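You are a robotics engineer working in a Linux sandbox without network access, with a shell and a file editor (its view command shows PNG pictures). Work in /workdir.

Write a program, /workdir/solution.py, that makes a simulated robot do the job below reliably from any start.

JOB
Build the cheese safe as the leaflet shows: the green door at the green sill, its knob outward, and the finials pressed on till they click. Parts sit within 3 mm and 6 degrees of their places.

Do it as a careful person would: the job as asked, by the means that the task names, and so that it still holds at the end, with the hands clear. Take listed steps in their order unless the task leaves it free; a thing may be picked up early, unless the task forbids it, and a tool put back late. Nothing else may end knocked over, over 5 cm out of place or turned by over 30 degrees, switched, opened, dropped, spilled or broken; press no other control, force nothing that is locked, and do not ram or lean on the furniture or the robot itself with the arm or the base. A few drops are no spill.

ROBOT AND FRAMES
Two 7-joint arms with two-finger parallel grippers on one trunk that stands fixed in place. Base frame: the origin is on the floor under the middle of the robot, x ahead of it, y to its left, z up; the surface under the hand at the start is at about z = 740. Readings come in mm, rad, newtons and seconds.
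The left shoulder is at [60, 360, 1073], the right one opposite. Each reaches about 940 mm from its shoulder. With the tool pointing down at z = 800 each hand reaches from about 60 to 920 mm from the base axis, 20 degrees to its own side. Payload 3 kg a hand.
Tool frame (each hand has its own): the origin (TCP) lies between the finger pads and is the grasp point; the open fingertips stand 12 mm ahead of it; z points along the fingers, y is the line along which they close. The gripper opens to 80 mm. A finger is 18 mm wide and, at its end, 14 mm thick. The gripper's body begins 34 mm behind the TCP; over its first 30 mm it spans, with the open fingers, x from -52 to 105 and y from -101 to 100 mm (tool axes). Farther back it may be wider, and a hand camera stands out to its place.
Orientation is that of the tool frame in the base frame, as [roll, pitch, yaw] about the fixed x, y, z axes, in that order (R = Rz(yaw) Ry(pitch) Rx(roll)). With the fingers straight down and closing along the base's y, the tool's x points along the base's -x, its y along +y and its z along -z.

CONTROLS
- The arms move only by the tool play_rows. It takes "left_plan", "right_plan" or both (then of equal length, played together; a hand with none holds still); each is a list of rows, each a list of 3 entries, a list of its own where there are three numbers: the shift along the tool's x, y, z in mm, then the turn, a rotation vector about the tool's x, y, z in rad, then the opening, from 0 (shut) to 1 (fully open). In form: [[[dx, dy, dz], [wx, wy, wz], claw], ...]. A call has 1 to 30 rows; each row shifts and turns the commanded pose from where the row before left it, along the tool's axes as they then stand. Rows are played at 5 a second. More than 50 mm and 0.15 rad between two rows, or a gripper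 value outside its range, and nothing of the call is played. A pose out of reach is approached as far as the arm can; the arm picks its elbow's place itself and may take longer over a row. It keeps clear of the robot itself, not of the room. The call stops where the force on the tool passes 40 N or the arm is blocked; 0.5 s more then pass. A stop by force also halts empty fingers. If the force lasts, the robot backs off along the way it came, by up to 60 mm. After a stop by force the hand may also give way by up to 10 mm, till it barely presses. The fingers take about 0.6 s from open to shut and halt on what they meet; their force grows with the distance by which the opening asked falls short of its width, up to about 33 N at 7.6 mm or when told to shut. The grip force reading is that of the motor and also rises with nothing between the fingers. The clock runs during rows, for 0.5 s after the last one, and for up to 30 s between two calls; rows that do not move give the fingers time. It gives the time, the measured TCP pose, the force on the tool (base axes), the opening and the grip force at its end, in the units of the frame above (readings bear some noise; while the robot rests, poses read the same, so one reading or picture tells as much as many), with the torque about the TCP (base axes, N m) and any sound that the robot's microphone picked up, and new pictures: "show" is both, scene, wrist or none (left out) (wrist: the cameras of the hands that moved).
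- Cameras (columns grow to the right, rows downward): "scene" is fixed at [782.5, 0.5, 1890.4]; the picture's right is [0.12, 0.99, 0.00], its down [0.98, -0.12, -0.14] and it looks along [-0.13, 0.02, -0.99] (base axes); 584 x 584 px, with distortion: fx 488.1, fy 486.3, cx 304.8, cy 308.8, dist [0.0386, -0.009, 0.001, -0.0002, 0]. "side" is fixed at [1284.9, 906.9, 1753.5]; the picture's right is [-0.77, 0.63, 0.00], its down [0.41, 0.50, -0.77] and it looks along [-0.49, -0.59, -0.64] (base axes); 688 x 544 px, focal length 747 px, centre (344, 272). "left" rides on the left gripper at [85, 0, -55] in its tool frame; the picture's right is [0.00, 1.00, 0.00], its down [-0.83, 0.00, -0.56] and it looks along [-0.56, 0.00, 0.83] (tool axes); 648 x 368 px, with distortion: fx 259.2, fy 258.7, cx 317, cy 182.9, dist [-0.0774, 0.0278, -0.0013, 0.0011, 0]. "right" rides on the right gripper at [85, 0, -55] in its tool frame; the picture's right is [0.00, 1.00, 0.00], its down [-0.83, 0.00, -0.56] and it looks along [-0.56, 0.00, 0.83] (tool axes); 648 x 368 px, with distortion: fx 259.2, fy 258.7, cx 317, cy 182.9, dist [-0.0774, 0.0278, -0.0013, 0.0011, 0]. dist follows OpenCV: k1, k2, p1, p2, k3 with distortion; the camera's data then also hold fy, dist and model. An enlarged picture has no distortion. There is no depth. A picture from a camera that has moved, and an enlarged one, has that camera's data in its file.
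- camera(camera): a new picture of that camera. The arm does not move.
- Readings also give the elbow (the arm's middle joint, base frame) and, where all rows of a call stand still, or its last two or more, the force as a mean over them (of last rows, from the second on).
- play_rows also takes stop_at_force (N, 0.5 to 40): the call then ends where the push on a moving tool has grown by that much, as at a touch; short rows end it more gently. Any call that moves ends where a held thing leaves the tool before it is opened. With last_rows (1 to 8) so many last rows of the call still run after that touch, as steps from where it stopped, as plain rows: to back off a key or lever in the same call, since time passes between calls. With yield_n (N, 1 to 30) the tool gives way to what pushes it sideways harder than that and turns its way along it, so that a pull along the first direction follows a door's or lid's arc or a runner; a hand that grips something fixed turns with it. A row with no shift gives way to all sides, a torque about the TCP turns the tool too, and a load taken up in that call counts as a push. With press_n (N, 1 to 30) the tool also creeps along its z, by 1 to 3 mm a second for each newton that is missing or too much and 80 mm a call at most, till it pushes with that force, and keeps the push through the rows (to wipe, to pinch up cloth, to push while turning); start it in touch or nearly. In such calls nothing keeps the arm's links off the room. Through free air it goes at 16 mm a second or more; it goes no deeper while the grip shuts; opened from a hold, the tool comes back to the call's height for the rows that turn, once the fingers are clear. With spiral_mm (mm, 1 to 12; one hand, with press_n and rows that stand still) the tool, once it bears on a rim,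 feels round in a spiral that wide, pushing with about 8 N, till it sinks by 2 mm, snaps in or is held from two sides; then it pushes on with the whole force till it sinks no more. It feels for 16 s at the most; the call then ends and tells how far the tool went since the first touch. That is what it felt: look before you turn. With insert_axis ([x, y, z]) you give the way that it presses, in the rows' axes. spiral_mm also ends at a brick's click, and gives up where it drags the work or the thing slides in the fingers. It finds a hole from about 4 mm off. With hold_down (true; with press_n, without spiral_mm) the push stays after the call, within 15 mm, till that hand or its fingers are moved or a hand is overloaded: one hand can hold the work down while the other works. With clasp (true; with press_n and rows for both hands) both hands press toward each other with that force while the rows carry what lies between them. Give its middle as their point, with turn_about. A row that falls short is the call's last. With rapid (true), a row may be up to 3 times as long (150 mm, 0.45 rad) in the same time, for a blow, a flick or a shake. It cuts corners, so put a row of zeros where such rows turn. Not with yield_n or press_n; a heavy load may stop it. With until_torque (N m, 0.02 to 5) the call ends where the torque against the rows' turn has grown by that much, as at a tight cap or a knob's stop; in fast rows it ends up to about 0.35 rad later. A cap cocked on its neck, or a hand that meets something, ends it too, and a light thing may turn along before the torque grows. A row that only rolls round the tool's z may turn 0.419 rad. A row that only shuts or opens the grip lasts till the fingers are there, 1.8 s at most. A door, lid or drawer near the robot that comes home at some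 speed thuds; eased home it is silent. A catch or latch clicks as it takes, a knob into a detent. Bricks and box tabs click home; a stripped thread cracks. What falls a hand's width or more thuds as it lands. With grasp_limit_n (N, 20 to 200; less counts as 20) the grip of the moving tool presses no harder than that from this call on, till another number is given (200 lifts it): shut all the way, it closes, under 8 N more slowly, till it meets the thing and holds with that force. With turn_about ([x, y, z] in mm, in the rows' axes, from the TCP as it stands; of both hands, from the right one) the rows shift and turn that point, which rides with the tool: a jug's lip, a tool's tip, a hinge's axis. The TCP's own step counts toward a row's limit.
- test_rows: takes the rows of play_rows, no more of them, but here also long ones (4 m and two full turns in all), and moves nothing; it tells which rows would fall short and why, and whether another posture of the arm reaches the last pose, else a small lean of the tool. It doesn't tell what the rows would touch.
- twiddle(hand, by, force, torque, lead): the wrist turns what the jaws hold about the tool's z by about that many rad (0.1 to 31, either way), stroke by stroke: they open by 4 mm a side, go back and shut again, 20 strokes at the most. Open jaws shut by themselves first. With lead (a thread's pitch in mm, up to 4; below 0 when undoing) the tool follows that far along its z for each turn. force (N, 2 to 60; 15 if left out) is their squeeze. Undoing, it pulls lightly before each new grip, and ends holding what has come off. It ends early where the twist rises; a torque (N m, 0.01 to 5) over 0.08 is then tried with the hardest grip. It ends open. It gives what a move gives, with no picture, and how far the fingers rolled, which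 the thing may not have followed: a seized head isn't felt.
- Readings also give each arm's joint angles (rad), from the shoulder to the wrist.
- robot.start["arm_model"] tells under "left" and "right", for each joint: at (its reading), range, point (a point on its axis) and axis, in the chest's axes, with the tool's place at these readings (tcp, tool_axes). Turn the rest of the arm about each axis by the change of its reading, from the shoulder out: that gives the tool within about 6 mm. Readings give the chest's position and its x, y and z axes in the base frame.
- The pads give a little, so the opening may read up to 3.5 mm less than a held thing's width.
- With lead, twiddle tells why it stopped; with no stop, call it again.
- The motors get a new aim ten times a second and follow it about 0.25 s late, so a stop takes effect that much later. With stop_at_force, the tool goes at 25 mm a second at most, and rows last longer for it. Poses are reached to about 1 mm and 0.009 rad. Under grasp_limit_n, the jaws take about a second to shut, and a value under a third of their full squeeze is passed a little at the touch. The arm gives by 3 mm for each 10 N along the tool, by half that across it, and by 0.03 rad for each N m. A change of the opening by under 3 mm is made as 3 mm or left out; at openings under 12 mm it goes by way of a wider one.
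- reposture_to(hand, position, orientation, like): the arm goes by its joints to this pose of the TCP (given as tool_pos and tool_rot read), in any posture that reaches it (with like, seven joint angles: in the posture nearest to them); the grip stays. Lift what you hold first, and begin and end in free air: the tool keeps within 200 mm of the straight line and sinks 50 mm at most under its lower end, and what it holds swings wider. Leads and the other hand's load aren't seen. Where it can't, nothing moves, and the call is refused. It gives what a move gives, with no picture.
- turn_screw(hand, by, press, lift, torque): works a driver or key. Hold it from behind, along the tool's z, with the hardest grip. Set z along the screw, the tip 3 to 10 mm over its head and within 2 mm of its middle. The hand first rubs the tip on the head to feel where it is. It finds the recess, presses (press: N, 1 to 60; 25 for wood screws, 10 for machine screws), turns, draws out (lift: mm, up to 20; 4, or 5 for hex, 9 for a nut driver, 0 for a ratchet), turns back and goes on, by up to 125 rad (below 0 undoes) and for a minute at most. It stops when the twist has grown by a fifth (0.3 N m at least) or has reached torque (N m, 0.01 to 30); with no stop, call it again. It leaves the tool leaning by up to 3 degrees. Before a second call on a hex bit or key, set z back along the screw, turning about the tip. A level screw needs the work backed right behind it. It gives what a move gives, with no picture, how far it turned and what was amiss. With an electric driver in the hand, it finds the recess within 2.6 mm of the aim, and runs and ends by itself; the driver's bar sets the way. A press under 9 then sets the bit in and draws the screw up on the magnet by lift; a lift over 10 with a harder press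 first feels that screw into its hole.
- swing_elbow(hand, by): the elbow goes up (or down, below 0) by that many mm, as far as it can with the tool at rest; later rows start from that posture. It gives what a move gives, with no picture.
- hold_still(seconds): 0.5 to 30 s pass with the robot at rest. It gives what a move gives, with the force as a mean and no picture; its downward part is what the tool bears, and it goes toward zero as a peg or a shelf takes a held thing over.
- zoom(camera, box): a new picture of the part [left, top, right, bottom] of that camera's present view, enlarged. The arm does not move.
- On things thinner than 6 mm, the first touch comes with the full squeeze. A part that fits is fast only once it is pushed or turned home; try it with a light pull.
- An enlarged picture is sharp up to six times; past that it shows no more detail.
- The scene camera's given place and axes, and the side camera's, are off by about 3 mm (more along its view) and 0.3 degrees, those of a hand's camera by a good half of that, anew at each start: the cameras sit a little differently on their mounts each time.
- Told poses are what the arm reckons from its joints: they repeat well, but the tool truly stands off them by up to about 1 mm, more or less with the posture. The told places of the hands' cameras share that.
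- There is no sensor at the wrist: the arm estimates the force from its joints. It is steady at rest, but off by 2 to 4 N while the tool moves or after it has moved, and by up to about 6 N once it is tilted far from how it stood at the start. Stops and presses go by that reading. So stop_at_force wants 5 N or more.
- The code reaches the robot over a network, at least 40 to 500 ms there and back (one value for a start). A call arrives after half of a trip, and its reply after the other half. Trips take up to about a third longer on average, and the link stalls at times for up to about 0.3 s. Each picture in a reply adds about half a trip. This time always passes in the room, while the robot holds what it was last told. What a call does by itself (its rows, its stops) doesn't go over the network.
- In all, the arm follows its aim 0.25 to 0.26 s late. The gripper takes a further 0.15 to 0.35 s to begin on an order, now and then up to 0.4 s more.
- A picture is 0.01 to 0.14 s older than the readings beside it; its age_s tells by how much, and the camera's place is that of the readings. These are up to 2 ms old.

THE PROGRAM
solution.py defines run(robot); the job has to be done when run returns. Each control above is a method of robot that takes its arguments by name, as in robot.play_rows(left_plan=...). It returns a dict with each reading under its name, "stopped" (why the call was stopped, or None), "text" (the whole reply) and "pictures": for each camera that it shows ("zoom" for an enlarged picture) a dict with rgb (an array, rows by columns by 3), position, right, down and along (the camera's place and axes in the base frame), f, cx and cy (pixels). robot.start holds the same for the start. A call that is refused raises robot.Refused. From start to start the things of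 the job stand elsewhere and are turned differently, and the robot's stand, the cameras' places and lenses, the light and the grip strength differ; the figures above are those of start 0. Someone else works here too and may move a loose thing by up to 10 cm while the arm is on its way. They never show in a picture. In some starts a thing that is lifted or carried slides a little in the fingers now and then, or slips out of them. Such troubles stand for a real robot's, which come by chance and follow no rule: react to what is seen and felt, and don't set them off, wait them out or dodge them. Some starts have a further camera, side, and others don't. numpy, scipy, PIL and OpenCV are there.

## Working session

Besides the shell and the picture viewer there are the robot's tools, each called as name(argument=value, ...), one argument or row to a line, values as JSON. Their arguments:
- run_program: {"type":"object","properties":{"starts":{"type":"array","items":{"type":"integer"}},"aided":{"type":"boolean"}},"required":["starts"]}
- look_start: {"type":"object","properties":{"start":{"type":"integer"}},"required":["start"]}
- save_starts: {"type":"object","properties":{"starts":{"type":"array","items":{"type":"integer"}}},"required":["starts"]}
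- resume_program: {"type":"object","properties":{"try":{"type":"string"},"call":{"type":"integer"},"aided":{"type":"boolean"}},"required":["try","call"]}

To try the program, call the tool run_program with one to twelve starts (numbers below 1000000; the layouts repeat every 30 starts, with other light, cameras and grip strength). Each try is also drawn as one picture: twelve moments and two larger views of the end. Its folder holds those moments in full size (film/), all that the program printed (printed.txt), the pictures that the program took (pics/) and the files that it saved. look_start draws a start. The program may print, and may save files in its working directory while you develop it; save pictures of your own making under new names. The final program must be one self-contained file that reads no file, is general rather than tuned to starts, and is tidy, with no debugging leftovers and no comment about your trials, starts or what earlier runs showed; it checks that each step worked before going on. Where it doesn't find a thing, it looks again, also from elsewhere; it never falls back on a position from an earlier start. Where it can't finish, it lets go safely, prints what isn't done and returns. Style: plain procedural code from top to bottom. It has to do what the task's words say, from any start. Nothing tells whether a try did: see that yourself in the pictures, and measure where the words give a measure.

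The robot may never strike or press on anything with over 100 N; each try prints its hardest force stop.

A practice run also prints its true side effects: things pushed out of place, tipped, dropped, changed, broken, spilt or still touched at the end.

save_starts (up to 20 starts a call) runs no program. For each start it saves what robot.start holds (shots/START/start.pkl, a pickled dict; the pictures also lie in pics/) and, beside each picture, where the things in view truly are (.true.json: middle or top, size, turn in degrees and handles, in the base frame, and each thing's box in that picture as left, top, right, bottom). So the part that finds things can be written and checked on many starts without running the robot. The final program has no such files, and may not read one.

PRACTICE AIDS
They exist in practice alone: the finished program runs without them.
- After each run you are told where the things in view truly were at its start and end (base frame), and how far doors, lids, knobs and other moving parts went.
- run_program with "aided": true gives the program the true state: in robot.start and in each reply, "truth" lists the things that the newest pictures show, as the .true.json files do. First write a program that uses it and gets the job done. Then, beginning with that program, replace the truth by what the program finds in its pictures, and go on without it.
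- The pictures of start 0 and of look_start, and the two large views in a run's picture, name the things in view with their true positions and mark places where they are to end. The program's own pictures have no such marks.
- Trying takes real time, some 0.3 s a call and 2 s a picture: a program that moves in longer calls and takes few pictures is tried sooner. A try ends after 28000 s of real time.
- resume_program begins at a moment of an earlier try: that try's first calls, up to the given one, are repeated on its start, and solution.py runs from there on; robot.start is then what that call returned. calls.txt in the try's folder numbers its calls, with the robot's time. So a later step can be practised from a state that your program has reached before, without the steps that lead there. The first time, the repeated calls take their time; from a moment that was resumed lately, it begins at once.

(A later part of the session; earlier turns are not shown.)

View /workdir/pics/a.png

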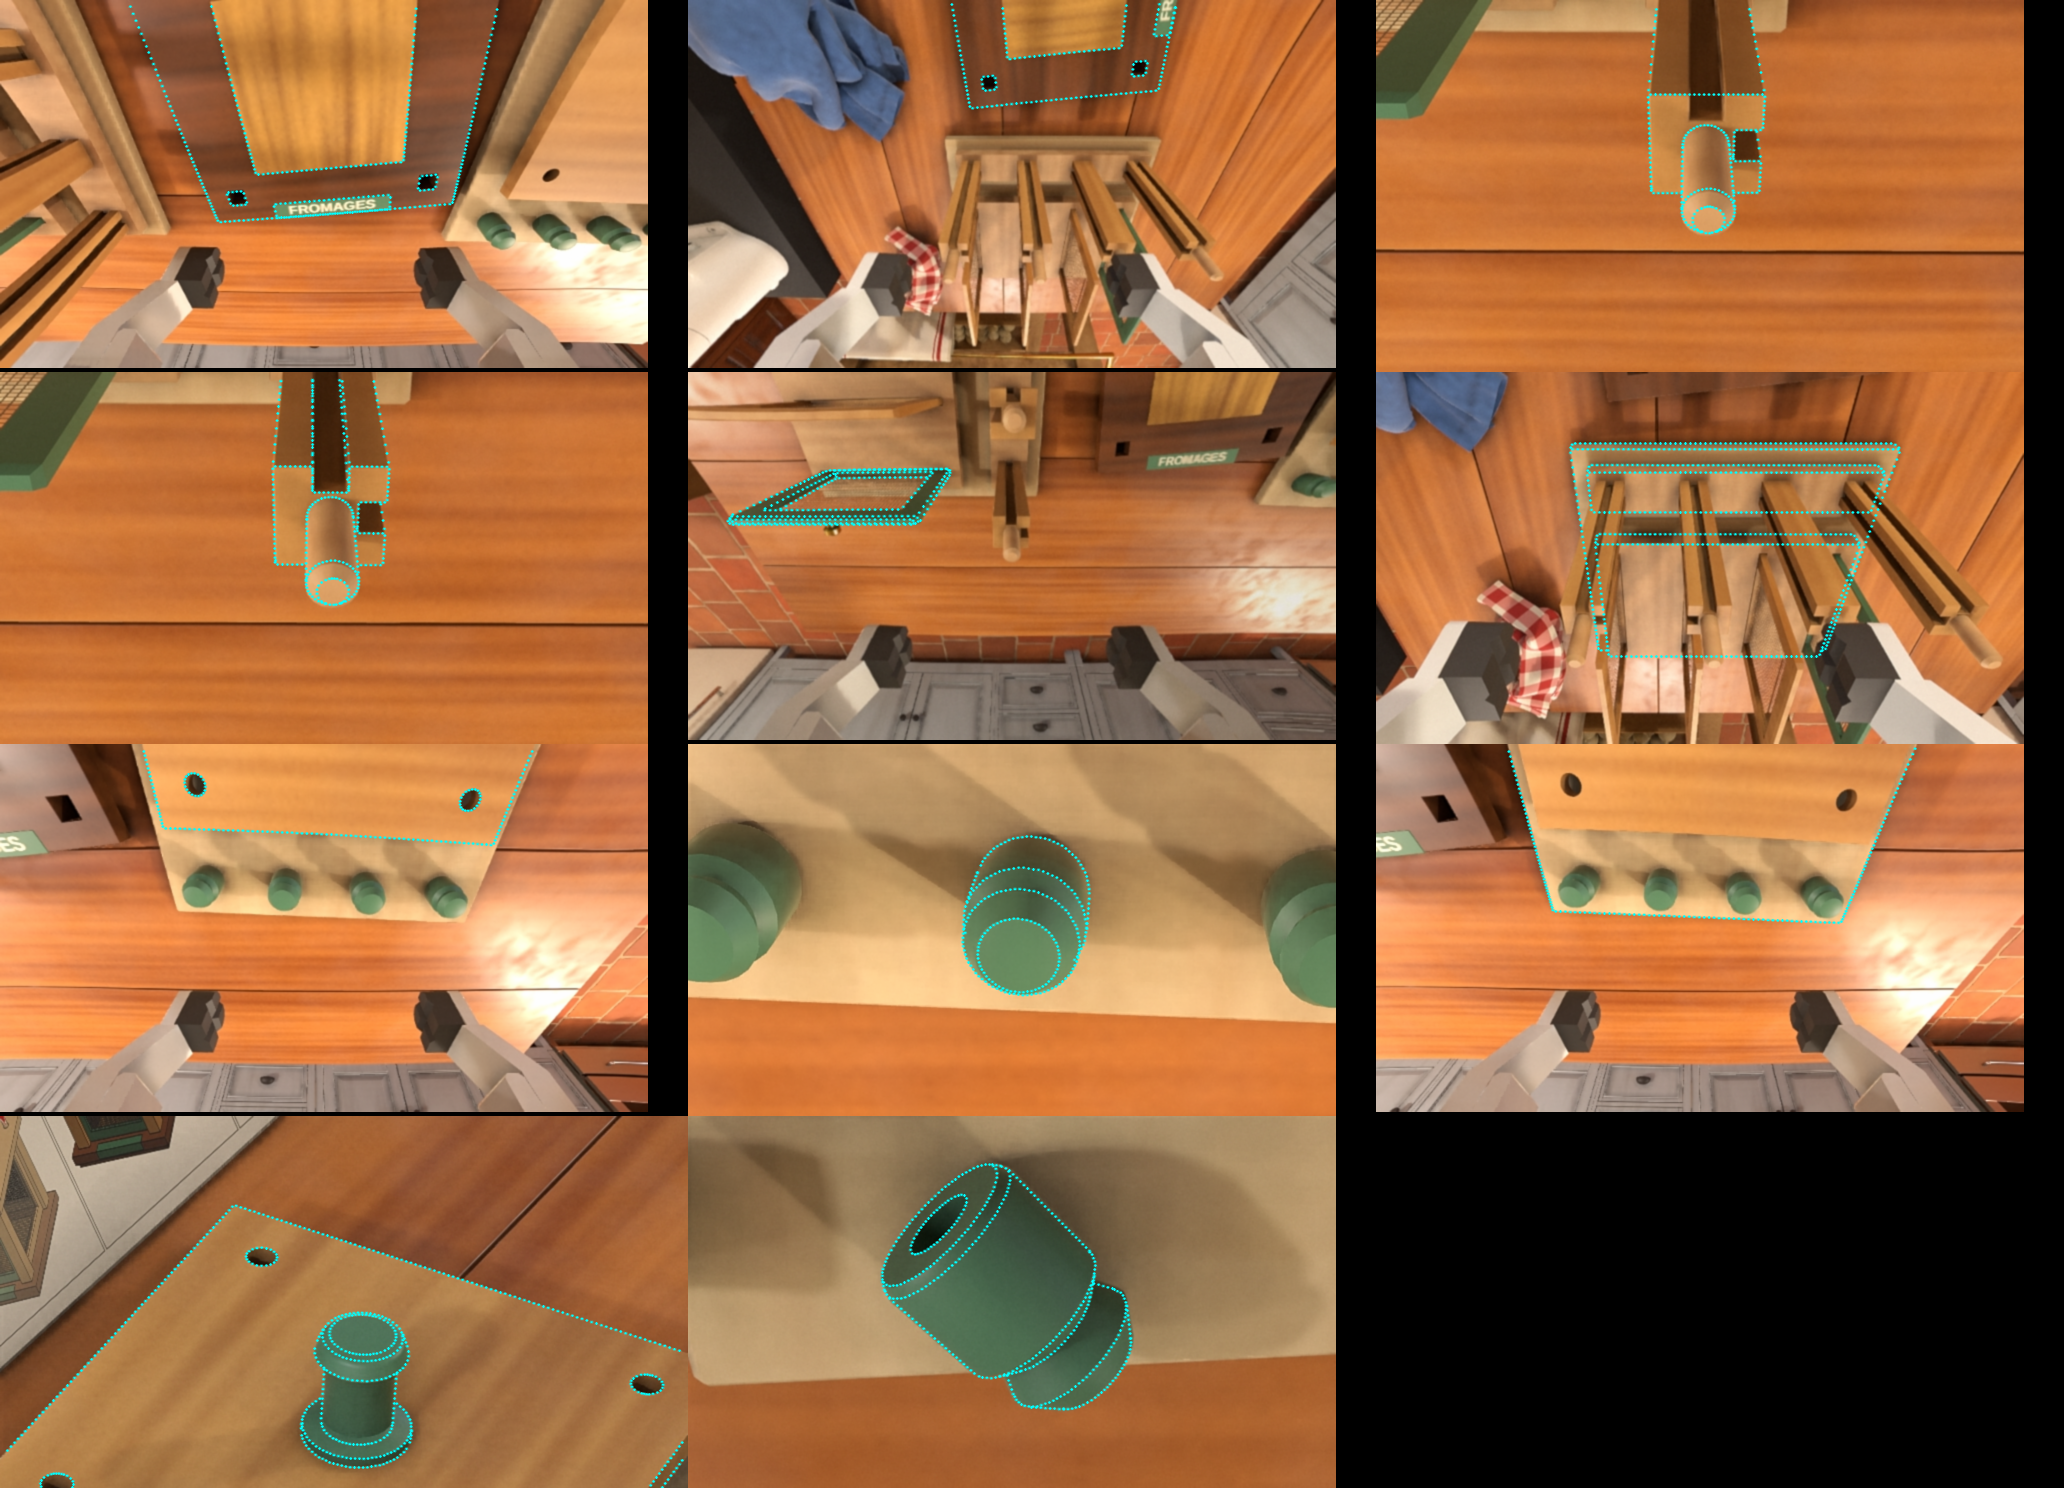

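```bash
cd /workdir && ls -la . src runs && cat src/a_geometry.py
```

```text
.:
total 64
drwxr-xr-x  7 agent agent 4096 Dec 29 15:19 .
drwxr-xr-x 22 root  root  4096 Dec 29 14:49 ..
-rw-r--r--  1 agent agent 2494 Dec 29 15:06 base.py
-rw-r--r--  1 agent agent  924 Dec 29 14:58 dump.py
-rw-r--r--  1 agent agent  939 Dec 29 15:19 lib.py
drwxr-xr-x  2 agent agent 4096 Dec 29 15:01 pics
drwxr-xr-x  8 agent agent 4096 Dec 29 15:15 runs
-rw-r--r--  1 agent agent  509 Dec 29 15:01 sheet.py
drwxr-xr-x 32 agent agent 4096 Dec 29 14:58 shots
-rw-r--r--  1 agent agent 4719 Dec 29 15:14 solution.py
drwxr-xr-x  2 agent agent 4096 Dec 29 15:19 src
drwxr-xr-x  3 agent agent 4096 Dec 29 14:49 start0
-rw-r--r--  1 agent agent 1029 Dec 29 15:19 t1.py
-rw-r--r--  1 agent agent 2058 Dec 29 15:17 t_kin.py
-rw-r--r--  1 agent agent 1605 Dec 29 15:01 viz.py

runs:
total 32
drwxr-xr-x 8 agent agent 4096 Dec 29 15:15 .
drwxr-xr-x 7 agent agent 4096 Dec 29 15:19 ..
drwxr-xr-x 4 agent agent 4096 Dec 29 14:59 003_start0
drwxr-xr-x 4 agent agent 4096 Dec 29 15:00 004_start0
drwxr-xr-x 4 agent agent 4096 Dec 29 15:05 005_start0
drwxr-xr-x 4 agent agent 4096 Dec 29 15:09 006_start0
drwxr-xr-x 4 agent agent 4096 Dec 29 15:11 007_start0
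drwxr-xr-x 4 agent agent 4096 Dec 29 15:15 008_start6

src:
total 28
drwxr-xr-x 2 agent agent  4096 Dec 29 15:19 .
drwxr-xr-x 7 agent agent  4096 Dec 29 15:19 ..
-rw-r--r-- 1 agent agent  6779 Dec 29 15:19 a_geometry.py
-rw-r--r-- 1 agent agent 10949 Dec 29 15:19 b_vision.py
import cv2
import numpy as np
from scipy.spatial.transform import Rotation
from scipy.stats import qmc

# ---------------------------------------------------------------- poses (4 x 4, mm)

DEG = np.pi / 180
UP = np.array([0.0, 0.0, 1.0])


def frame(rotation=None, position=(0, 0, 0)):
    pose = np.eye(4)
    if rotation is not None:
        pose[:3, :3] = rotation
    pose[:3, 3] = position
    return pose


def shift(x, y, z):
    return frame(None, (x, y, z))


def turn(axis, degrees):
    return frame(Rotation.from_euler(axis, degrees, degrees=True).as_matrix())


def raised(pose, height):
    return shift(0, 0, height) @ pose


def inverse(pose):
    return frame(pose[:3, :3].T, -pose[:3, :3].T @ pose[:3, 3])


def carry(pose, points):
    return np.asarray(points, float) @ pose[:3, :3].T + pose[:3, 3]


def unit(vectors):
    vectors = np.asarray(vectors, float)
    return vectors / (np.linalg.norm(vectors, axis=-1, keepdims=True) + 1e-12)


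def rotvec(rotation):
    return Rotation.from_matrix(rotation).as_rotvec()


def heading(pose):
    return np.arctan2(pose[1, 0], pose[0, 0]) / DEG


def lean(pose):
    return np.arccos(np.clip(pose[2, 2], -1, 1)) / DEG


def apart(a, b):
    """Distance (mm) and angle (degrees) between two poses."""
    return np.linalg.norm(a[:3, 3] - b[:3, 3]), np.linalg.norm(rotvec(a[:3, :3].T @ b[:3, :3])) / DEG


def along(axis, position, x_near=(1.0, 0.0, 0.0)):
    """The pose at position whose z is axis and whose x is nearest to x_near."""
    z = unit(axis)
    y = np.cross(z, x_near)
    y = unit(y if np.linalg.norm(y) > 1e-3 else np.cross(z, [0.3, 0.5, 0.8]))
    return frame(np.column_stack([np.cross(y, z), y, z]), position)


# ---------------------------------------------------------------- shapes
# A shape has straight edges, turned solids (axis point and a profile of radius, height), and
# boxes (pose, half sizes) that stand for it where it hides things or is in the way.

def box(xs, ys, zs):
    spans = np.array([xs, ys, zs], float)
    return shift(*spans.mean(1)), np.abs(spans[:, 1] - spans[:, 0]) / 2


def placed(pose, boxes):
    return [(pose @ centre, half) for centre, half in boxes]


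def outline(points):
    points = np.array(points, float)
    return list(np.stack([points, np.roll(points, -1, 0)], 1))


def rectangle(xs, ys):
    return [(xs[0], ys[0]), (xs[1], ys[0]), (xs[1], ys[1]), (xs[0], ys[1])]


def level(corners, z):
    return outline([(x, y, z) for x, y in corners])


def prism(corners, low, high):
    return level(corners, low) + level(corners, high) + [np.array([(x, y, low), (x, y, high)]) for x, y in corners]


def circle(x, y, z, radius):
    return level([(x + radius * np.cos(a), y + radius * np.sin(a)) for a in np.arange(20) * 18 * DEG], z)


def shape(edges=(), boxes=(), turned=(), bulk=()):
    """bulk: further boxes, around the turned solids, that are in the way but hide nothing."""
    return {"edges": np.array(edges, float).reshape(-1, 2, 3), "boxes": list(boxes),
            "turned": [(np.array(at, float), np.array(profile, float)) for at, profile in turned],
            "bulk": list(boxes) + list(bulk)}


PITCH = 80.0          # from the middle of the safe to a post, along each axis
FLOOR_THICK = 24.0
BOARD_THICK = 12.0
TENON = 12.0
POST_HIGH = 140.0     # from shoulder to shoulder
PIN_TOP = 168.0
PANEL_HIGH = 138.0
ROOF_THICK = 10.0
FINIAL_HIGH = 33.0
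CORNERS = [(-PITCH, -PITCH), (PITCH, -PITCH), (PITCH, PITCH), (-PITCH, PITCH)]

# Floor: origin in the middle of its top, x toward the sill.
FLOOR = shape(
    prism(rectangle((-105, 105), (-105, 105)), -FLOOR_THICK, 0) + level(rectangle((-58, 58), (-58, 58)), 0)
    + level(rectangle((89, 105), (-50, 50)), 0.2)
    + [e for x, y in CORNERS for e in level(rectangle((x - 7.25, x + 7.25), (y - 7.25, y + 7.25)), 0)],
    [box((-105, 105), (-105, 105), (-FLOOR_THICK, 0))])

# Post: origin in the middle of its lower shoulder, grooves toward +x and +y.
POST = shape(
    prism([(-12, -12), (12, -12), (12, -3.8), (6, -3.8), (6, 3.8), (12, 3.8), (12, 12), (3.8, 12), (3.8, 6),
           (-3.8, 6), (-3.8, 12), (-12, 12)], 0, POST_HIGH) + prism(rectangle((-7, 7), (-7, 7)), 1 - TENON, 0),
    [box((-12, 6), (-12, 6), (0, POST_HIGH)), box((-12, 12), (-12, -3.8), (0, POST_HIGH)),
     box((-12, -3.8), (-12, 12), (0, POST_HIGH)), box((3.8, 12), (3.8, 12), (0, POST_HIGH)),
     box((-7, 7), (-7, 7), (-TENON, 0))],
    [((0, 0, 0), [(5, POST_HIGH), (5, PIN_TOP - 3), (3, PIN_TOP)])],
    [box((-5, 5), (-5, 5), (POST_HIGH, PIN_TOP))])

# Panel and door: origin in the middle of the lower edge, x across it (toward the door's knob).
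PANEL_EDGES = (prism(rectangle((-3, 3), (-73, 73)), 4, PANEL_HIGH - 4) + prism(rectangle((-3, 3), (-57, 57)), 16, 122)
               + level(rectangle((-2, 2), (-71, 71)), 0) + level(rectangle((-2, 2), (-71, 71)), PANEL_HIGH))
PANEL_RAILS = [box((-3, 3), (-73, -57), (4, 134)), box((-3, 3), (57, 73), (4, 134)),
               box((-3, 3), (-73, 73), (4, 16)), box((-3, 3), (-73, 73), (122, 134))]
PANEL_SLAB = box((-3, 3), (-73, 73), (0, PANEL_HIGH))
PANEL = shape(PANEL_EDGES, PANEL_RAILS, (), [PANEL_SLAB])
DOOR_KNOB = np.array([11.0, 0.0, 129.0])
DOOR = shape(PANEL_EDGES, PANEL_RAILS + [box((3, 14), (-6, 6), (123, 135))], (), [PANEL_SLAB])

# Roof: origin in the middle of its underside.
ROOF = shape(
    prism(rectangle((-105, 105), (-105, 105)), 0, ROOF_THICK) + [e for x, y in CORNERS for e in circle(x, y, ROOF_THICK, 6)],
    [box((-105, 105), (-105, 105), (0, ROOF_THICK))],
    [((0, 0, 0), [(20, 10), (20, 14), (13, 15), (13, 44), (17, 47), (14.5, 54), (12, 55)])],
    [box((-17, 17), (-17, 17), (10, 55))])

# Finial: origin in the middle of its foot, z toward its head.
FINIAL_PROFILE = [(11, 0), (12, 1.5), (12, 19), (8.5, 22), (11, 27), (7.5, 32.3)]
FINIAL = shape(circle(0, 0, 0, 5.4), (), [((0, 0, 0), FINIAL_PROFILE)], [box((-11, 11), (-11, 11), (0, FINIAL_HIGH))])
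FINIAL_MIDDLE = np.array([0.0, 0.0, 15.0])

# Rack: origin on the table under its middle, x along the rows of slots, y toward the posts' row.
RACK_SLOTS = (-105, -35, 35, 105)
RACK = shape(
    prism(rectangle((-140, 140), (-135, 135)), 0, BOARD_THICK) + prism(rectangle((-125, 125), (80, 120)), BOARD_THICK, 26)
    + prism(rectangle((-125, 125), (-125, 45)), BOARD_THICK, 28),
    [box((-140, 140), (-135, 135), (0, BOARD_THICK)), box((-125, 125), (80, 120), (0, 26)),
     box((-125, 125), (-125, 45), (0, 28))])

# Roof board: origin on the table under its middle, x toward the finials' end.
BOARD = shape(prism(rectangle((-150, 150), (-125, 125)), 0, BOARD_THICK), [box((-150, 150), (-125, 125), (0, BOARD_THICK))])

SHAPES = {"floor": FLOOR, "post": POST, "panel": PANEL, "door": DOOR, "roof": ROOF, "finial": FINIAL,
          "rack": RACK, "board": BOARD}
```

```bash
cd /workdir && cat src/b_vision.py && cat lib.py base.py t_kin.py t1.py
```

```text
# ---------------------------------------------------------------- pictures

def as_view(picture, correction=(0, 0, 0)):
    """A picture with its camera's pose; correction moves the camera along its own axes."""
    axes = np.column_stack([picture["right"], picture["down"], picture["along"]])
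    rgb = np.asarray(picture["rgb"])
    return {"pose": frame(Rotation.from_matrix(axes).as_matrix(), picture["position"]) @ shift(*correction),
            "f": np.array([picture["f"], picture.get("fy", picture["f"])]), "c": np.array([picture["cx"], picture["cy"]]),
            "dist": picture.get("dist"), "size": np.array(rgb.shape[1::-1]),
            "rgb": cv2.GaussianBlur(rgb.astype(np.float32), (0, 0), 0.6)}


def project(view, points):
    """Pixels of points in the base frame; those behind the camera land far outside."""
    local = (np.asarray(points, float) - view["pose"][:3, 3]) @ view["pose"][:3, :3]
    depth = np.maximum(local[..., 2], 1.0)
    x, y = local[..., 0] / depth, local[..., 1] / depth
    if view["dist"] is not None:
        k1, k2, p1, p2, k3 = view["dist"]
        r2 = np.minimum(x * x + y * y, 3.0)
        gain = 1 + r2 * (k1 + r2 * (k2 + r2 * k3))
        x, y = x * gain + 2 * p1 * x * y + p2 * (r2 + 2 * x * x), y * gain + p1 * (r2 + 2 * y * y) + 2 * p2 * x * y
    pixels = np.stack([x, y], -1) * view["f"] + view["c"]
    return np.where(local[..., 2:] > 1.0, np.clip(pixels, -1e4, 1e4), -1e4)


def sight_line(view, pixel):
    flat = (np.asarray(pixel, float) - view["c"]) / view["f"]
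    if view["dist"] is not None:
        flat = cv2.undistortPoints(flat.reshape(1, 1, 2), np.eye(3), np.array(view["dist"], float)).ravel()
    return unit(view["pose"][:3, :3] @ [flat[0], flat[1], 1.0])


def inside(view, pixels, border=2):
    return np.all((pixels > border) & (pixels < view["size"] - border), -1)


def sample(image, pixels):
    """Image values at an (n, m, 2) array of pixel places."""
    grid = (pixels - 0.5).astype(np.float32)
    return cv2.remap(image, grid[..., 0], grid[..., 1], cv2.INTER_LINEAR, borderMode=cv2.BORDER_REPLICATE)


def greenness(rgb):
    return (rgb[..., 1] - np.maximum(rgb[..., 0], rgb[..., 2])) / (rgb[..., 1] + 12)


def hidden(eye, points, boxes):
    """Which points lie behind or inside one of the boxes, seen from eye."""
    if not len(boxes) or not len(points):
        return np.zeros(len(points), bool)
    poses, halves = np.array([b[0] for b in boxes]), np.array([b[1] for b in boxes]) - 0.15
    start = np.einsum("bji,bj->bi", poses[:, :3, :3], eye - poses[:, :3, 3])[:, None]
    way = (points - eye) @ poses[:, :3, :3]
    way[np.abs(way) < 1e-9] = 1e-9
    a, b = (-halves[:, None] - start) / way, (halves[:, None] - start) / way
    enter, leave = np.minimum(a, b).max(-1), np.maximum(a, b).min(-1)
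    return ((enter < leave) & (enter < 1) & (leave > 0)).any(0)


def behind_turned(eye, points, at, profile):
    """Which points are hidden by a turned solid; all in the solid's own frame."""
    steps = np.concatenate([np.arange(0.5, 6, 0.75), np.arange(6, 60, 2.0)])
    way = points[:, None] + unit(eye - points)[:, None] * steps[:, None] - at
    radius = np.interp(way[..., 2], profile[:, 1], profile[:, 0], left=0, right=0)
    return (np.hypot(way[..., 0], way[..., 1]) < radius - 0.12).any(1)


def turned_edges(eye, at, profile):
    """The rims of a turned solid and the lines where it turns away from the eye."""
    edges = [e for radius, z in profile for e in circle(at[0], at[1], at[2] + z, radius)]
    eye = eye - at
    for (r0, z0), (r1, z1) in zip(profile, profile[1:]):
        cosine = (r0 + (r1 - r0) * (eye[2] - z0) / (z1 - z0)) / max(np.hypot(eye[0], eye[1]), 1e-6)
        if abs(cosine) < 1:
            for side in (-1, 1):
                a = np.arctan2(eye[1], eye[0]) + side * np.arccos(cosine)
                edges.append(at + np.array([[r * np.cos(a), r * np.sin(a), z] for r, z in ((r0, z0), (r1, z1))]))
    return edges


def edge_points(view, model, pose, others=(), most=450):
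    """Points on the model's edges that this view can see, and the edges' directions there."""
    eye = view["pose"][:3, 3]
    own_eye = carry(inverse(pose), eye)
    edges = list(model["edges"]) + [e for at, profile in model["turned"] for e in turned_edges(own_eye, at, profile)]
    edges = np.array(edges)
    ends = carry(pose, edges)
    depth = np.maximum((ends - eye) @ view["pose"][:3, 2], 20.0)
    across = np.linalg.norm(np.cross(ends[:, 1] - ends[:, 0], unit(ends.mean(1) - eye)), axis=1)
    length = across * view["f"][0] / depth.mean(1)
    count = np.clip(np.ceil(length / 5), 1, 150).astype(int)
    which = np.repeat(np.arange(len(edges)), count)
    part = np.concatenate([(np.arange(n) + 0.5) / n for n in count])[:, None]
    own = edges[which, 0] * (1 - part) + edges[which, 1] * part
    points = carry(pose, own)
    keep = np.flatnonzero(inside(view, project(view, points), 4) & (length[which] > 0.8))
    keep = keep[~hidden(eye, points[keep], placed(pose, model["boxes"]) + list(others))]
    for at, profile in model["turned"]:
        keep = keep[~behind_turned(own_eye, own[keep], at, profile)]
    if len(keep) > most:
        keep = keep[np.linspace(0, len(keep) - 1, most).astype(int)]
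    return points[keep], unit(ends[which[keep], 1] - ends[which[keep], 0])


def edges_near(view, pixels, normals, reach, most=8):
    """Across each point: how far off the strongest edges of the picture lie (px), and how marked they are (0 to 1)."""
    offsets = np.arange(-reach - 2, reach + 2.1, 0.5 if reach < 16 else 1.0)
    step = offsets[1] - offsets[0]
    line = pixels[:, None] + normals[:, None] * offsets[:, None]
    tangents = normals[:, None, ::-1] * [-1, 1]
    colours = np.mean([sample(view["rgb"], line + tangents * k) for k in (-3, -1.5, 0, 1.5, 3)], 0)
    span = int(round(1 / step))
    slope = np.zeros(colours.shape[:2])
    slope[:, span:-span] = (np.linalg.norm(colours[:, 2 * span:] - colours[:, :-2 * span], axis=-1)
                            / (np.linalg.norm(colours[:, span:-span], axis=-1) + 50))
    left, mid, right = slope[:, :-2], slope[:, 1:-1], slope[:, 2:]
    peaks = np.where((mid > left) & (mid >= right) & (left > 0) & (right > 0) & inside(view, line[:, 1:-1], 1), mid, 0)
    best = np.argsort(-peaks, 1)[:, :most]
    left, mid, right, height = (np.take_along_axis(a, best, 1) for a in (left, mid, right, peaks))
    where = offsets[1:-1][best] + step * np.clip(0.5 * (left - right) / (left - 2 * mid + right - 1e-9), -0.5, 0.5)
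    return where, height ** 2 / (height ** 2 + 0.04 ** 2)


def nudged(pose, axes, change):
    """The pose shifted by change[:3] and turned by change[3:] (rad), along and about the given axes."""
    return axes @ frame(Rotation.from_rotvec(change[3:]).as_matrix(), change[:3]) @ inverse(axes) @ pose


def edge_evidence(views, model, pose, axes, spread, others):
    """For each visible edge point: its motion across the edge per unit of spread, the picture's edges
    near it, and their strength. Distances count in units of what a good fit may miss by."""
    moves, found, strengths = [], [], []
    for view in views:
        points, ways = edge_points(view, model, pose, others)
        if not len(points):
            continue
        pixels = project(view, points)
        normals = unit(project(view, points + 0.1 * ways) - pixels)[:, ::-1] * [-1, 1]
        motions = [np.tile(a, (len(points), 1)) for a in axes[:3, :3].T]
        motions += [np.cross(a, points - axes[:3, 3]) for a in axes[:3, :3].T]
        move = np.column_stack([((project(view, points + 1e-3 * m) - pixels) * normals).sum(1) * 1e3 for m in motions]) * spread
        depth = (points - view["pose"][:3, 3]) @ view["pose"][:3, 2]
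        slack = np.hypot(0.45, 0.13 * view["f"][0] / depth)[:, None]
        reach = np.clip(np.percentile(np.linalg.norm(move, axis=1), 90) * 1.2 + 3 * slack.mean(), 3, 160)
        where, strength = edges_near(view, pixels, normals, int(reach))
        moves.append(move / slack)
        found.append(where / slack)
        strengths.append(strength)
    if not moves:
        return np.zeros((0, 6)), np.zeros((0, 8)), np.zeros((0, 8))
    return np.vstack(moves), np.vstack(found), np.vstack(strengths)


def settle(moves, found, strengths, guesses, widths, middle):
    """Lets each guess slide to the nearest agreement of model and picture; gives the guesses and their support."""
    weight = 40.0 / len(moves)
    for width in widths:
        miss = found[None] - (guesses @ moves.T)[..., None]
        pull = strengths * np.exp(-0.5 * (miss / width) ** 2)
        nearest = pull.argmax(-1)[..., None]
        miss, pull = np.take_along_axis(miss, nearest, -1)[..., 0], np.take_along_axis(pull, nearest, -1)[..., 0]
        stiff = np.einsum("gn,ni,nj->gij", pull * weight / width ** 2, moves, moves) + 2 * np.eye(6)
        force = (pull * weight / width ** 2 * miss) @ moves + 2 * (middle - guesses)
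        guesses = guesses + np.linalg.solve(stiff, force[..., None])[..., 0]
    return guesses, pull.mean(1)


def fit(views, model, pose, spread, axes=None, others=()):
    """The pose near the given one at which the model's edges lie on the pictures' edges, and the share that does.
    spread: how far it may be off along (mm) and about (degrees) the axes; others: boxes that may hide it."""
    axes = pose if axes is None else axes
    spread = np.array(spread, float) * [1, 1, 1, DEG, DEG, DEG] + 1e-6
    moves, found, strengths = edge_evidence(views, model, pose, axes, spread, others)
    if len(moves) < 12:
        return pose, 0.0
    trials = np.vstack([np.zeros(6), qmc.Sobol(6, seed=1).random_base2(12) * 2 - 1])
    sizes = np.sqrt((moves ** 2).mean(0))
    width = 1.5
    while np.prod(np.maximum(sizes / width, 1)) > len(trials) / 4:
        width *= 1.15
    few = np.linspace(0, len(moves) - 1, min(len(moves), 250)).astype(int)
    grid = np.arange(-200, 201) * width / 4
    table = (strengths[few, :, None] * np.exp(-0.5 * ((found[few, :, None] - grid) / width) ** 2)).max(1)
    cells = np.clip(np.rint(trials @ moves[few].T * 4 / width).astype(int) + 200, 0, 400)
    best = np.argsort(-table[np.arange(len(few)), cells].mean(1))[:40]
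    widths = np.concatenate([np.geomspace(width, 1.2, 8), [1.2, 1.2]])
    guesses, support = settle(moves[few], found[few], strengths[few], np.vstack([trials[best], trials[:1]]), widths, 0)
    change = guesses[np.argmax(support - 0.01 * (guesses ** 2).sum(1))]
    for widths in ((2.5, 2, 1.5, 1.2), (1.5, 1.2, 1.2)):
        now = nudged(pose, axes, change * spread)
        moves, found, strengths = edge_evidence(views, model, now, nudged(axes, axes, change * spread), spread * 0.1, others)
        if len(moves) < 12:
            return now, 0.0
        step, support = settle(moves * 10, found, strengths, np.zeros((1, 6)), widths, -change)
        change = change + step[0]
    return nudged(pose, axes, change * spread), float(support[0])
import glob,pickle,json,time
for _f in sorted(glob.glob('/workdir/src/*.py')): exec(compile(open(_f).read(),_f,'exec'))
from PIL import Image
def L(f): return pickle.load(open(f,'rb'))
def draw(view,items,scale=1,others=()):
    im=cv2.resize(np.clip(view['rgb'],0,255).astype(np.uint8),None,fx=scale,fy=scale,interpolation=cv2.INTER_CUBIC)
    for (m,T),col in zip(items,[(0,255,255),(255,0,255),(255,255,255),(0,0,255)]*9):
        P,_=edge_points(view,m,T,others,1500)
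        for u in project(view,P): cv2.circle(im,tuple(np.rint((u*scale-.5)*8).astype(int)),6,col,-1,cv2.LINE_AA,3)
    return im
def tile(ims,out,cols):
    w=max(i.shape[1] for i in ims);h=max(i.shape[0] for i in ims)
    W=Image.new('RGB',(cols*w,(len(ims)+cols-1)//cols*h))
    for k,i in enumerate(ims): W.paste(Image.fromarray(i),(k%cols*w,k//cols*h))
    W.save(out)
def show(T): return f"{np.round(T[:3,3],2).tolist()} yaw {heading(T):.2f} lean {lean(T):.2f}"
import numpy as np, cv2, pickle
from scipy.spatial.transform import Rotation as Rot
from PIL import Image
S={}
def note(r):
    S['r']=r; return r
def pose(h):
    r=S['r']; return np.array(r[h+'_tool_pos'],float), Rot.from_euler('xyz',r[h+'_tool_rot']).as_matrix()
def down(yaw,tilt=0):
    return Rot.from_euler('z',yaw,degrees=True).as_matrix()@np.diag([-1.,1,-1])@Rot.from_euler('y',tilt,degrees=True).as_matrix()
def rows_to(p,R,q,Q,claw,step=45,turn=0.14):
    w=Rot.from_matrix(R.T@Q).as_rotvec()
    n=int(max(1,np.ceil(np.linalg.norm(q-p)/step),np.ceil(np.linalg.norm(w)/turn)))
    rows=[];C=R.copy()
    for i in range(n):
        rows.append([(C.T@(q-p)/n).tolist(),(w/n).tolist(),claw]); C=C@Rot.from_rotvec(w/n).as_matrix()
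    return rows
def go(robot,h,q,Q=None,claw=1.0,step=45,**k):
    p,R=pose(h); Q=R if Q is None else Q
    rows=rows_to(p,R,np.array(q,float),Q,claw,step)
    for i in range(0,len(rows),30):
        r=note(robot.play_rows(**{h+'_plan':rows[i:i+30]},**k))
        if r['stopped']: print('stopped',r['stopped']); break
    p,R=pose(h)
    print(h,'go err',np.round(p-q,1),np.round(Rot.from_matrix(R@Q.T).as_rotvec(),4),r[h+'_force'],r[h+'_width'])
    return r
def save(name,pic):
    Image.fromarray(pic['rgb']).save(name+'.png'); pickle.dump(pic,open(name+'.pkl','wb'))
def project(pic,P):
    d=np.atleast_2d(P)-pic['position']; z=d@pic['along']
    return np.stack([pic['cx']+pic['f']*(d@pic['right'])/z,pic['cy']+pic.get('fy',pic['f'])*(d@pic['down'])/z],-1)
def zoom(robot,cam,pic,P,half,name):
    u,v=project(pic,np.array(P,float))[0]
    H,W=pic['rgb'].shape[:2]; hw=half*W/H; u=np.clip(u,hw,W-hw); v=np.clip(v,half,H-half)
    r=robot.zoom(camera=cam,box=[int(u-hw),int(v-half),int(u+hw),int(v+half)])
    z=r['pictures']['zoom']; save(name,z); return r
def still(robot,h,n,claw,**k):
    r=note(robot.play_rows(**{h+'_plan':[[[0,0,0],[0,0,0],claw]]*n},**k)); print('  still',r['time'],r[h+'_tool_pos'],r[h+'_tool_rot'],r[h+'_force'],r[h+'_width'],r[h+'_grasp_force']); return r
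def cam(robot,h,name):
    pic=robot.camera(camera=h)['pictures'][h]; save(name,pic); return pic
def extra(r):
    print('   |',' / '.join(l for l in r['text'].split('\n') if not l.startswith(('left_','right_','chest','time','left joints','right joints'))), '| stopped',r['stopped'])
def tru(robot,*names):
    r=robot.camera(camera='side')
    for t in r['truth']:
        if any(n in t['name'] for n in names): print('   T',t['name'],t['centre'],t['yaw'],t['tilt'])
import numpy as np,pickle
from scipy.spatial.transform import Rotation as Rot
from base import down
def rotm(a,t):
    K=np.array([[0,-a[2],a[1]],[a[2],0,-a[0]],[-a[1],a[0],0]])
    return np.eye(3)+np.sin(t)*K+(1-np.cos(t))*K@K
def fk(m,q):
    R=np.eye(3);p=np.array([0,0,1073.1]);P=[];A=[]
    for i in range(7):
        a=np.array(m['axis'][i]);a/=np.linalg.norm(a);c=np.array(m['point'][i]);P.append(R@c+p);A.append(R@a)
        Q=rotm(a,q[i]-m['at'][i]);p=p+R@(c-Q@c);R=R@Q
    return np.array(P),np.array(A),R@m['tcp']+p,R@np.array(m['tool_axes']).T
def track(m,q,d,wr=None,n=60):
    q=np.array(q,float);_,_,p0,R0=fk(m,q)
    for k in range(1,n+1):
        for it in range(3):
            P,A,p,R=fk(m,q);J=np.vstack([np.cross(A,p-P).T/1000,A.T])
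            Rt=R0 if wr is None else Rot.from_rotvec(np.array(wr)*k/n).as_matrix()@R0
            e=np.r_[(p0+np.array(d)*k/n-p)/1000,Rot.from_matrix(Rt@R.T).as_rotvec()]
            q+=np.linalg.pinv(J)@e
    return q.round(3)
m=pickle.load(open('shots/0/start.pkl','rb'))['arm_model']
print(fk(m['left'],[-0.131,-0.314,-0.405,2.175,-0.127,1.26,-0.48])[2])
print(track(m['left'],m['left']['at'],[450-476.1,619-218.8,1150-1086.7]),'vs',[-0.131,-0.314,-0.405,2.175,-0.127,1.26,-0.48])
q=[-0.826,0.103,1.236,2.417,-2.431,0.672,-0.543];P,A,p,R=fk(m['left'],q);print(p,P.round())
print(track(m['left'],q,[0,0,100]),'vs',[-0.794,-0.29,1.112,2.297,-2.33,0.251,-0.442])
print(track(m['left'],[-0.794,-0.29,1.112,2.297,-2.33,0.251,-0.442],[100,0,0]),'vs',[-0.85,0.311,1.223,2.082,-2.231,0.552,-1.005])
print(track(m['right'],[-0.215,0.368,0.469,1.672,-0.178,1.143,-2.84],[0,0,-50]),'vs',[-0.208,0.414,0.457,1.738,-0.208,1.037,-2.819])
q=track(m['right'],m['right']['at'],[655-528.5,6,-47]);q=track(m['right'],q,[0,0,-100]);q=track(m['right'],q,[0,0,200]);q=track(m['right'],q,[0,145,0]);q=track(m['right'],q,[0,0,0],[0,0,np.pi/2]);print(q,'vs',[0.284,0.483,0.346,1.347,-0.162,1.335,-0.934])
for h in m: print(np.array(fk(m[h],np.zeros(7))[0]).round(1),fk(m[h],np.zeros(7))[1].round(3),fk(m[h],np.zeros(7))[2:])
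from lib import *
d='runs/004_start0/'; ims=[]
def t(name,model,T,spread,**k):
    v=as_view(L(name+'.pkl')); t0=time.time(); P,s=fit([v],model,T,spread,**k); print(name,show(P),round(s,2),round(time.time()-t0,2)); ims.append(draw(v,[(model,P)])[:372]); return P
F=shift(615,45,764)@turn('z',8)
for n in ('l1','l1z','r2','floor_top'): t(d+n,FLOOR,F,(8,8,3,0,0,4))
for yaw in (0,90,180,270): t(d+'r1z',POST,shift(727,-143,766)@turn('z',yaw),(5,5,3,0,0,3))
t(d+'r1',POST,shift(727,-143,766)@turn('z',90),(5,5,3,0,0,3))
t(d+'r1',DOOR,shift(727,-283,752),(6,6,3,0,2,3))
t(d+'r2z',RACK,shift(620,-245,740),(6,6,3,0,0,3))
t(d+'l2',ROOF,shift(593,314,762)@turn('z',-3),(6,6,3,0,0,3))
t(d+'l2z',FINIAL,shift(740,277,752),(5,5,3,3,3,0))
t(d+'l2',BOARD,shift(623,312,740)@turn('z',-3),(6,6,3,0,0,3))
t('runs/008_start6/knob',ROOF,shift(589,347,762)@turn('z',3),(8,8,3,0,0,3))
t('runs/008_start6/f1z',FINIAL,shift(752,286,764)@turn('z',42)@turn('y',90)@shift(0,0,-16.5),(5,5,5,8,8,0))
tile(ims[:1]+ims[2:3]+ims[4:6]+ims[9:],'pics/a.png',3)
```

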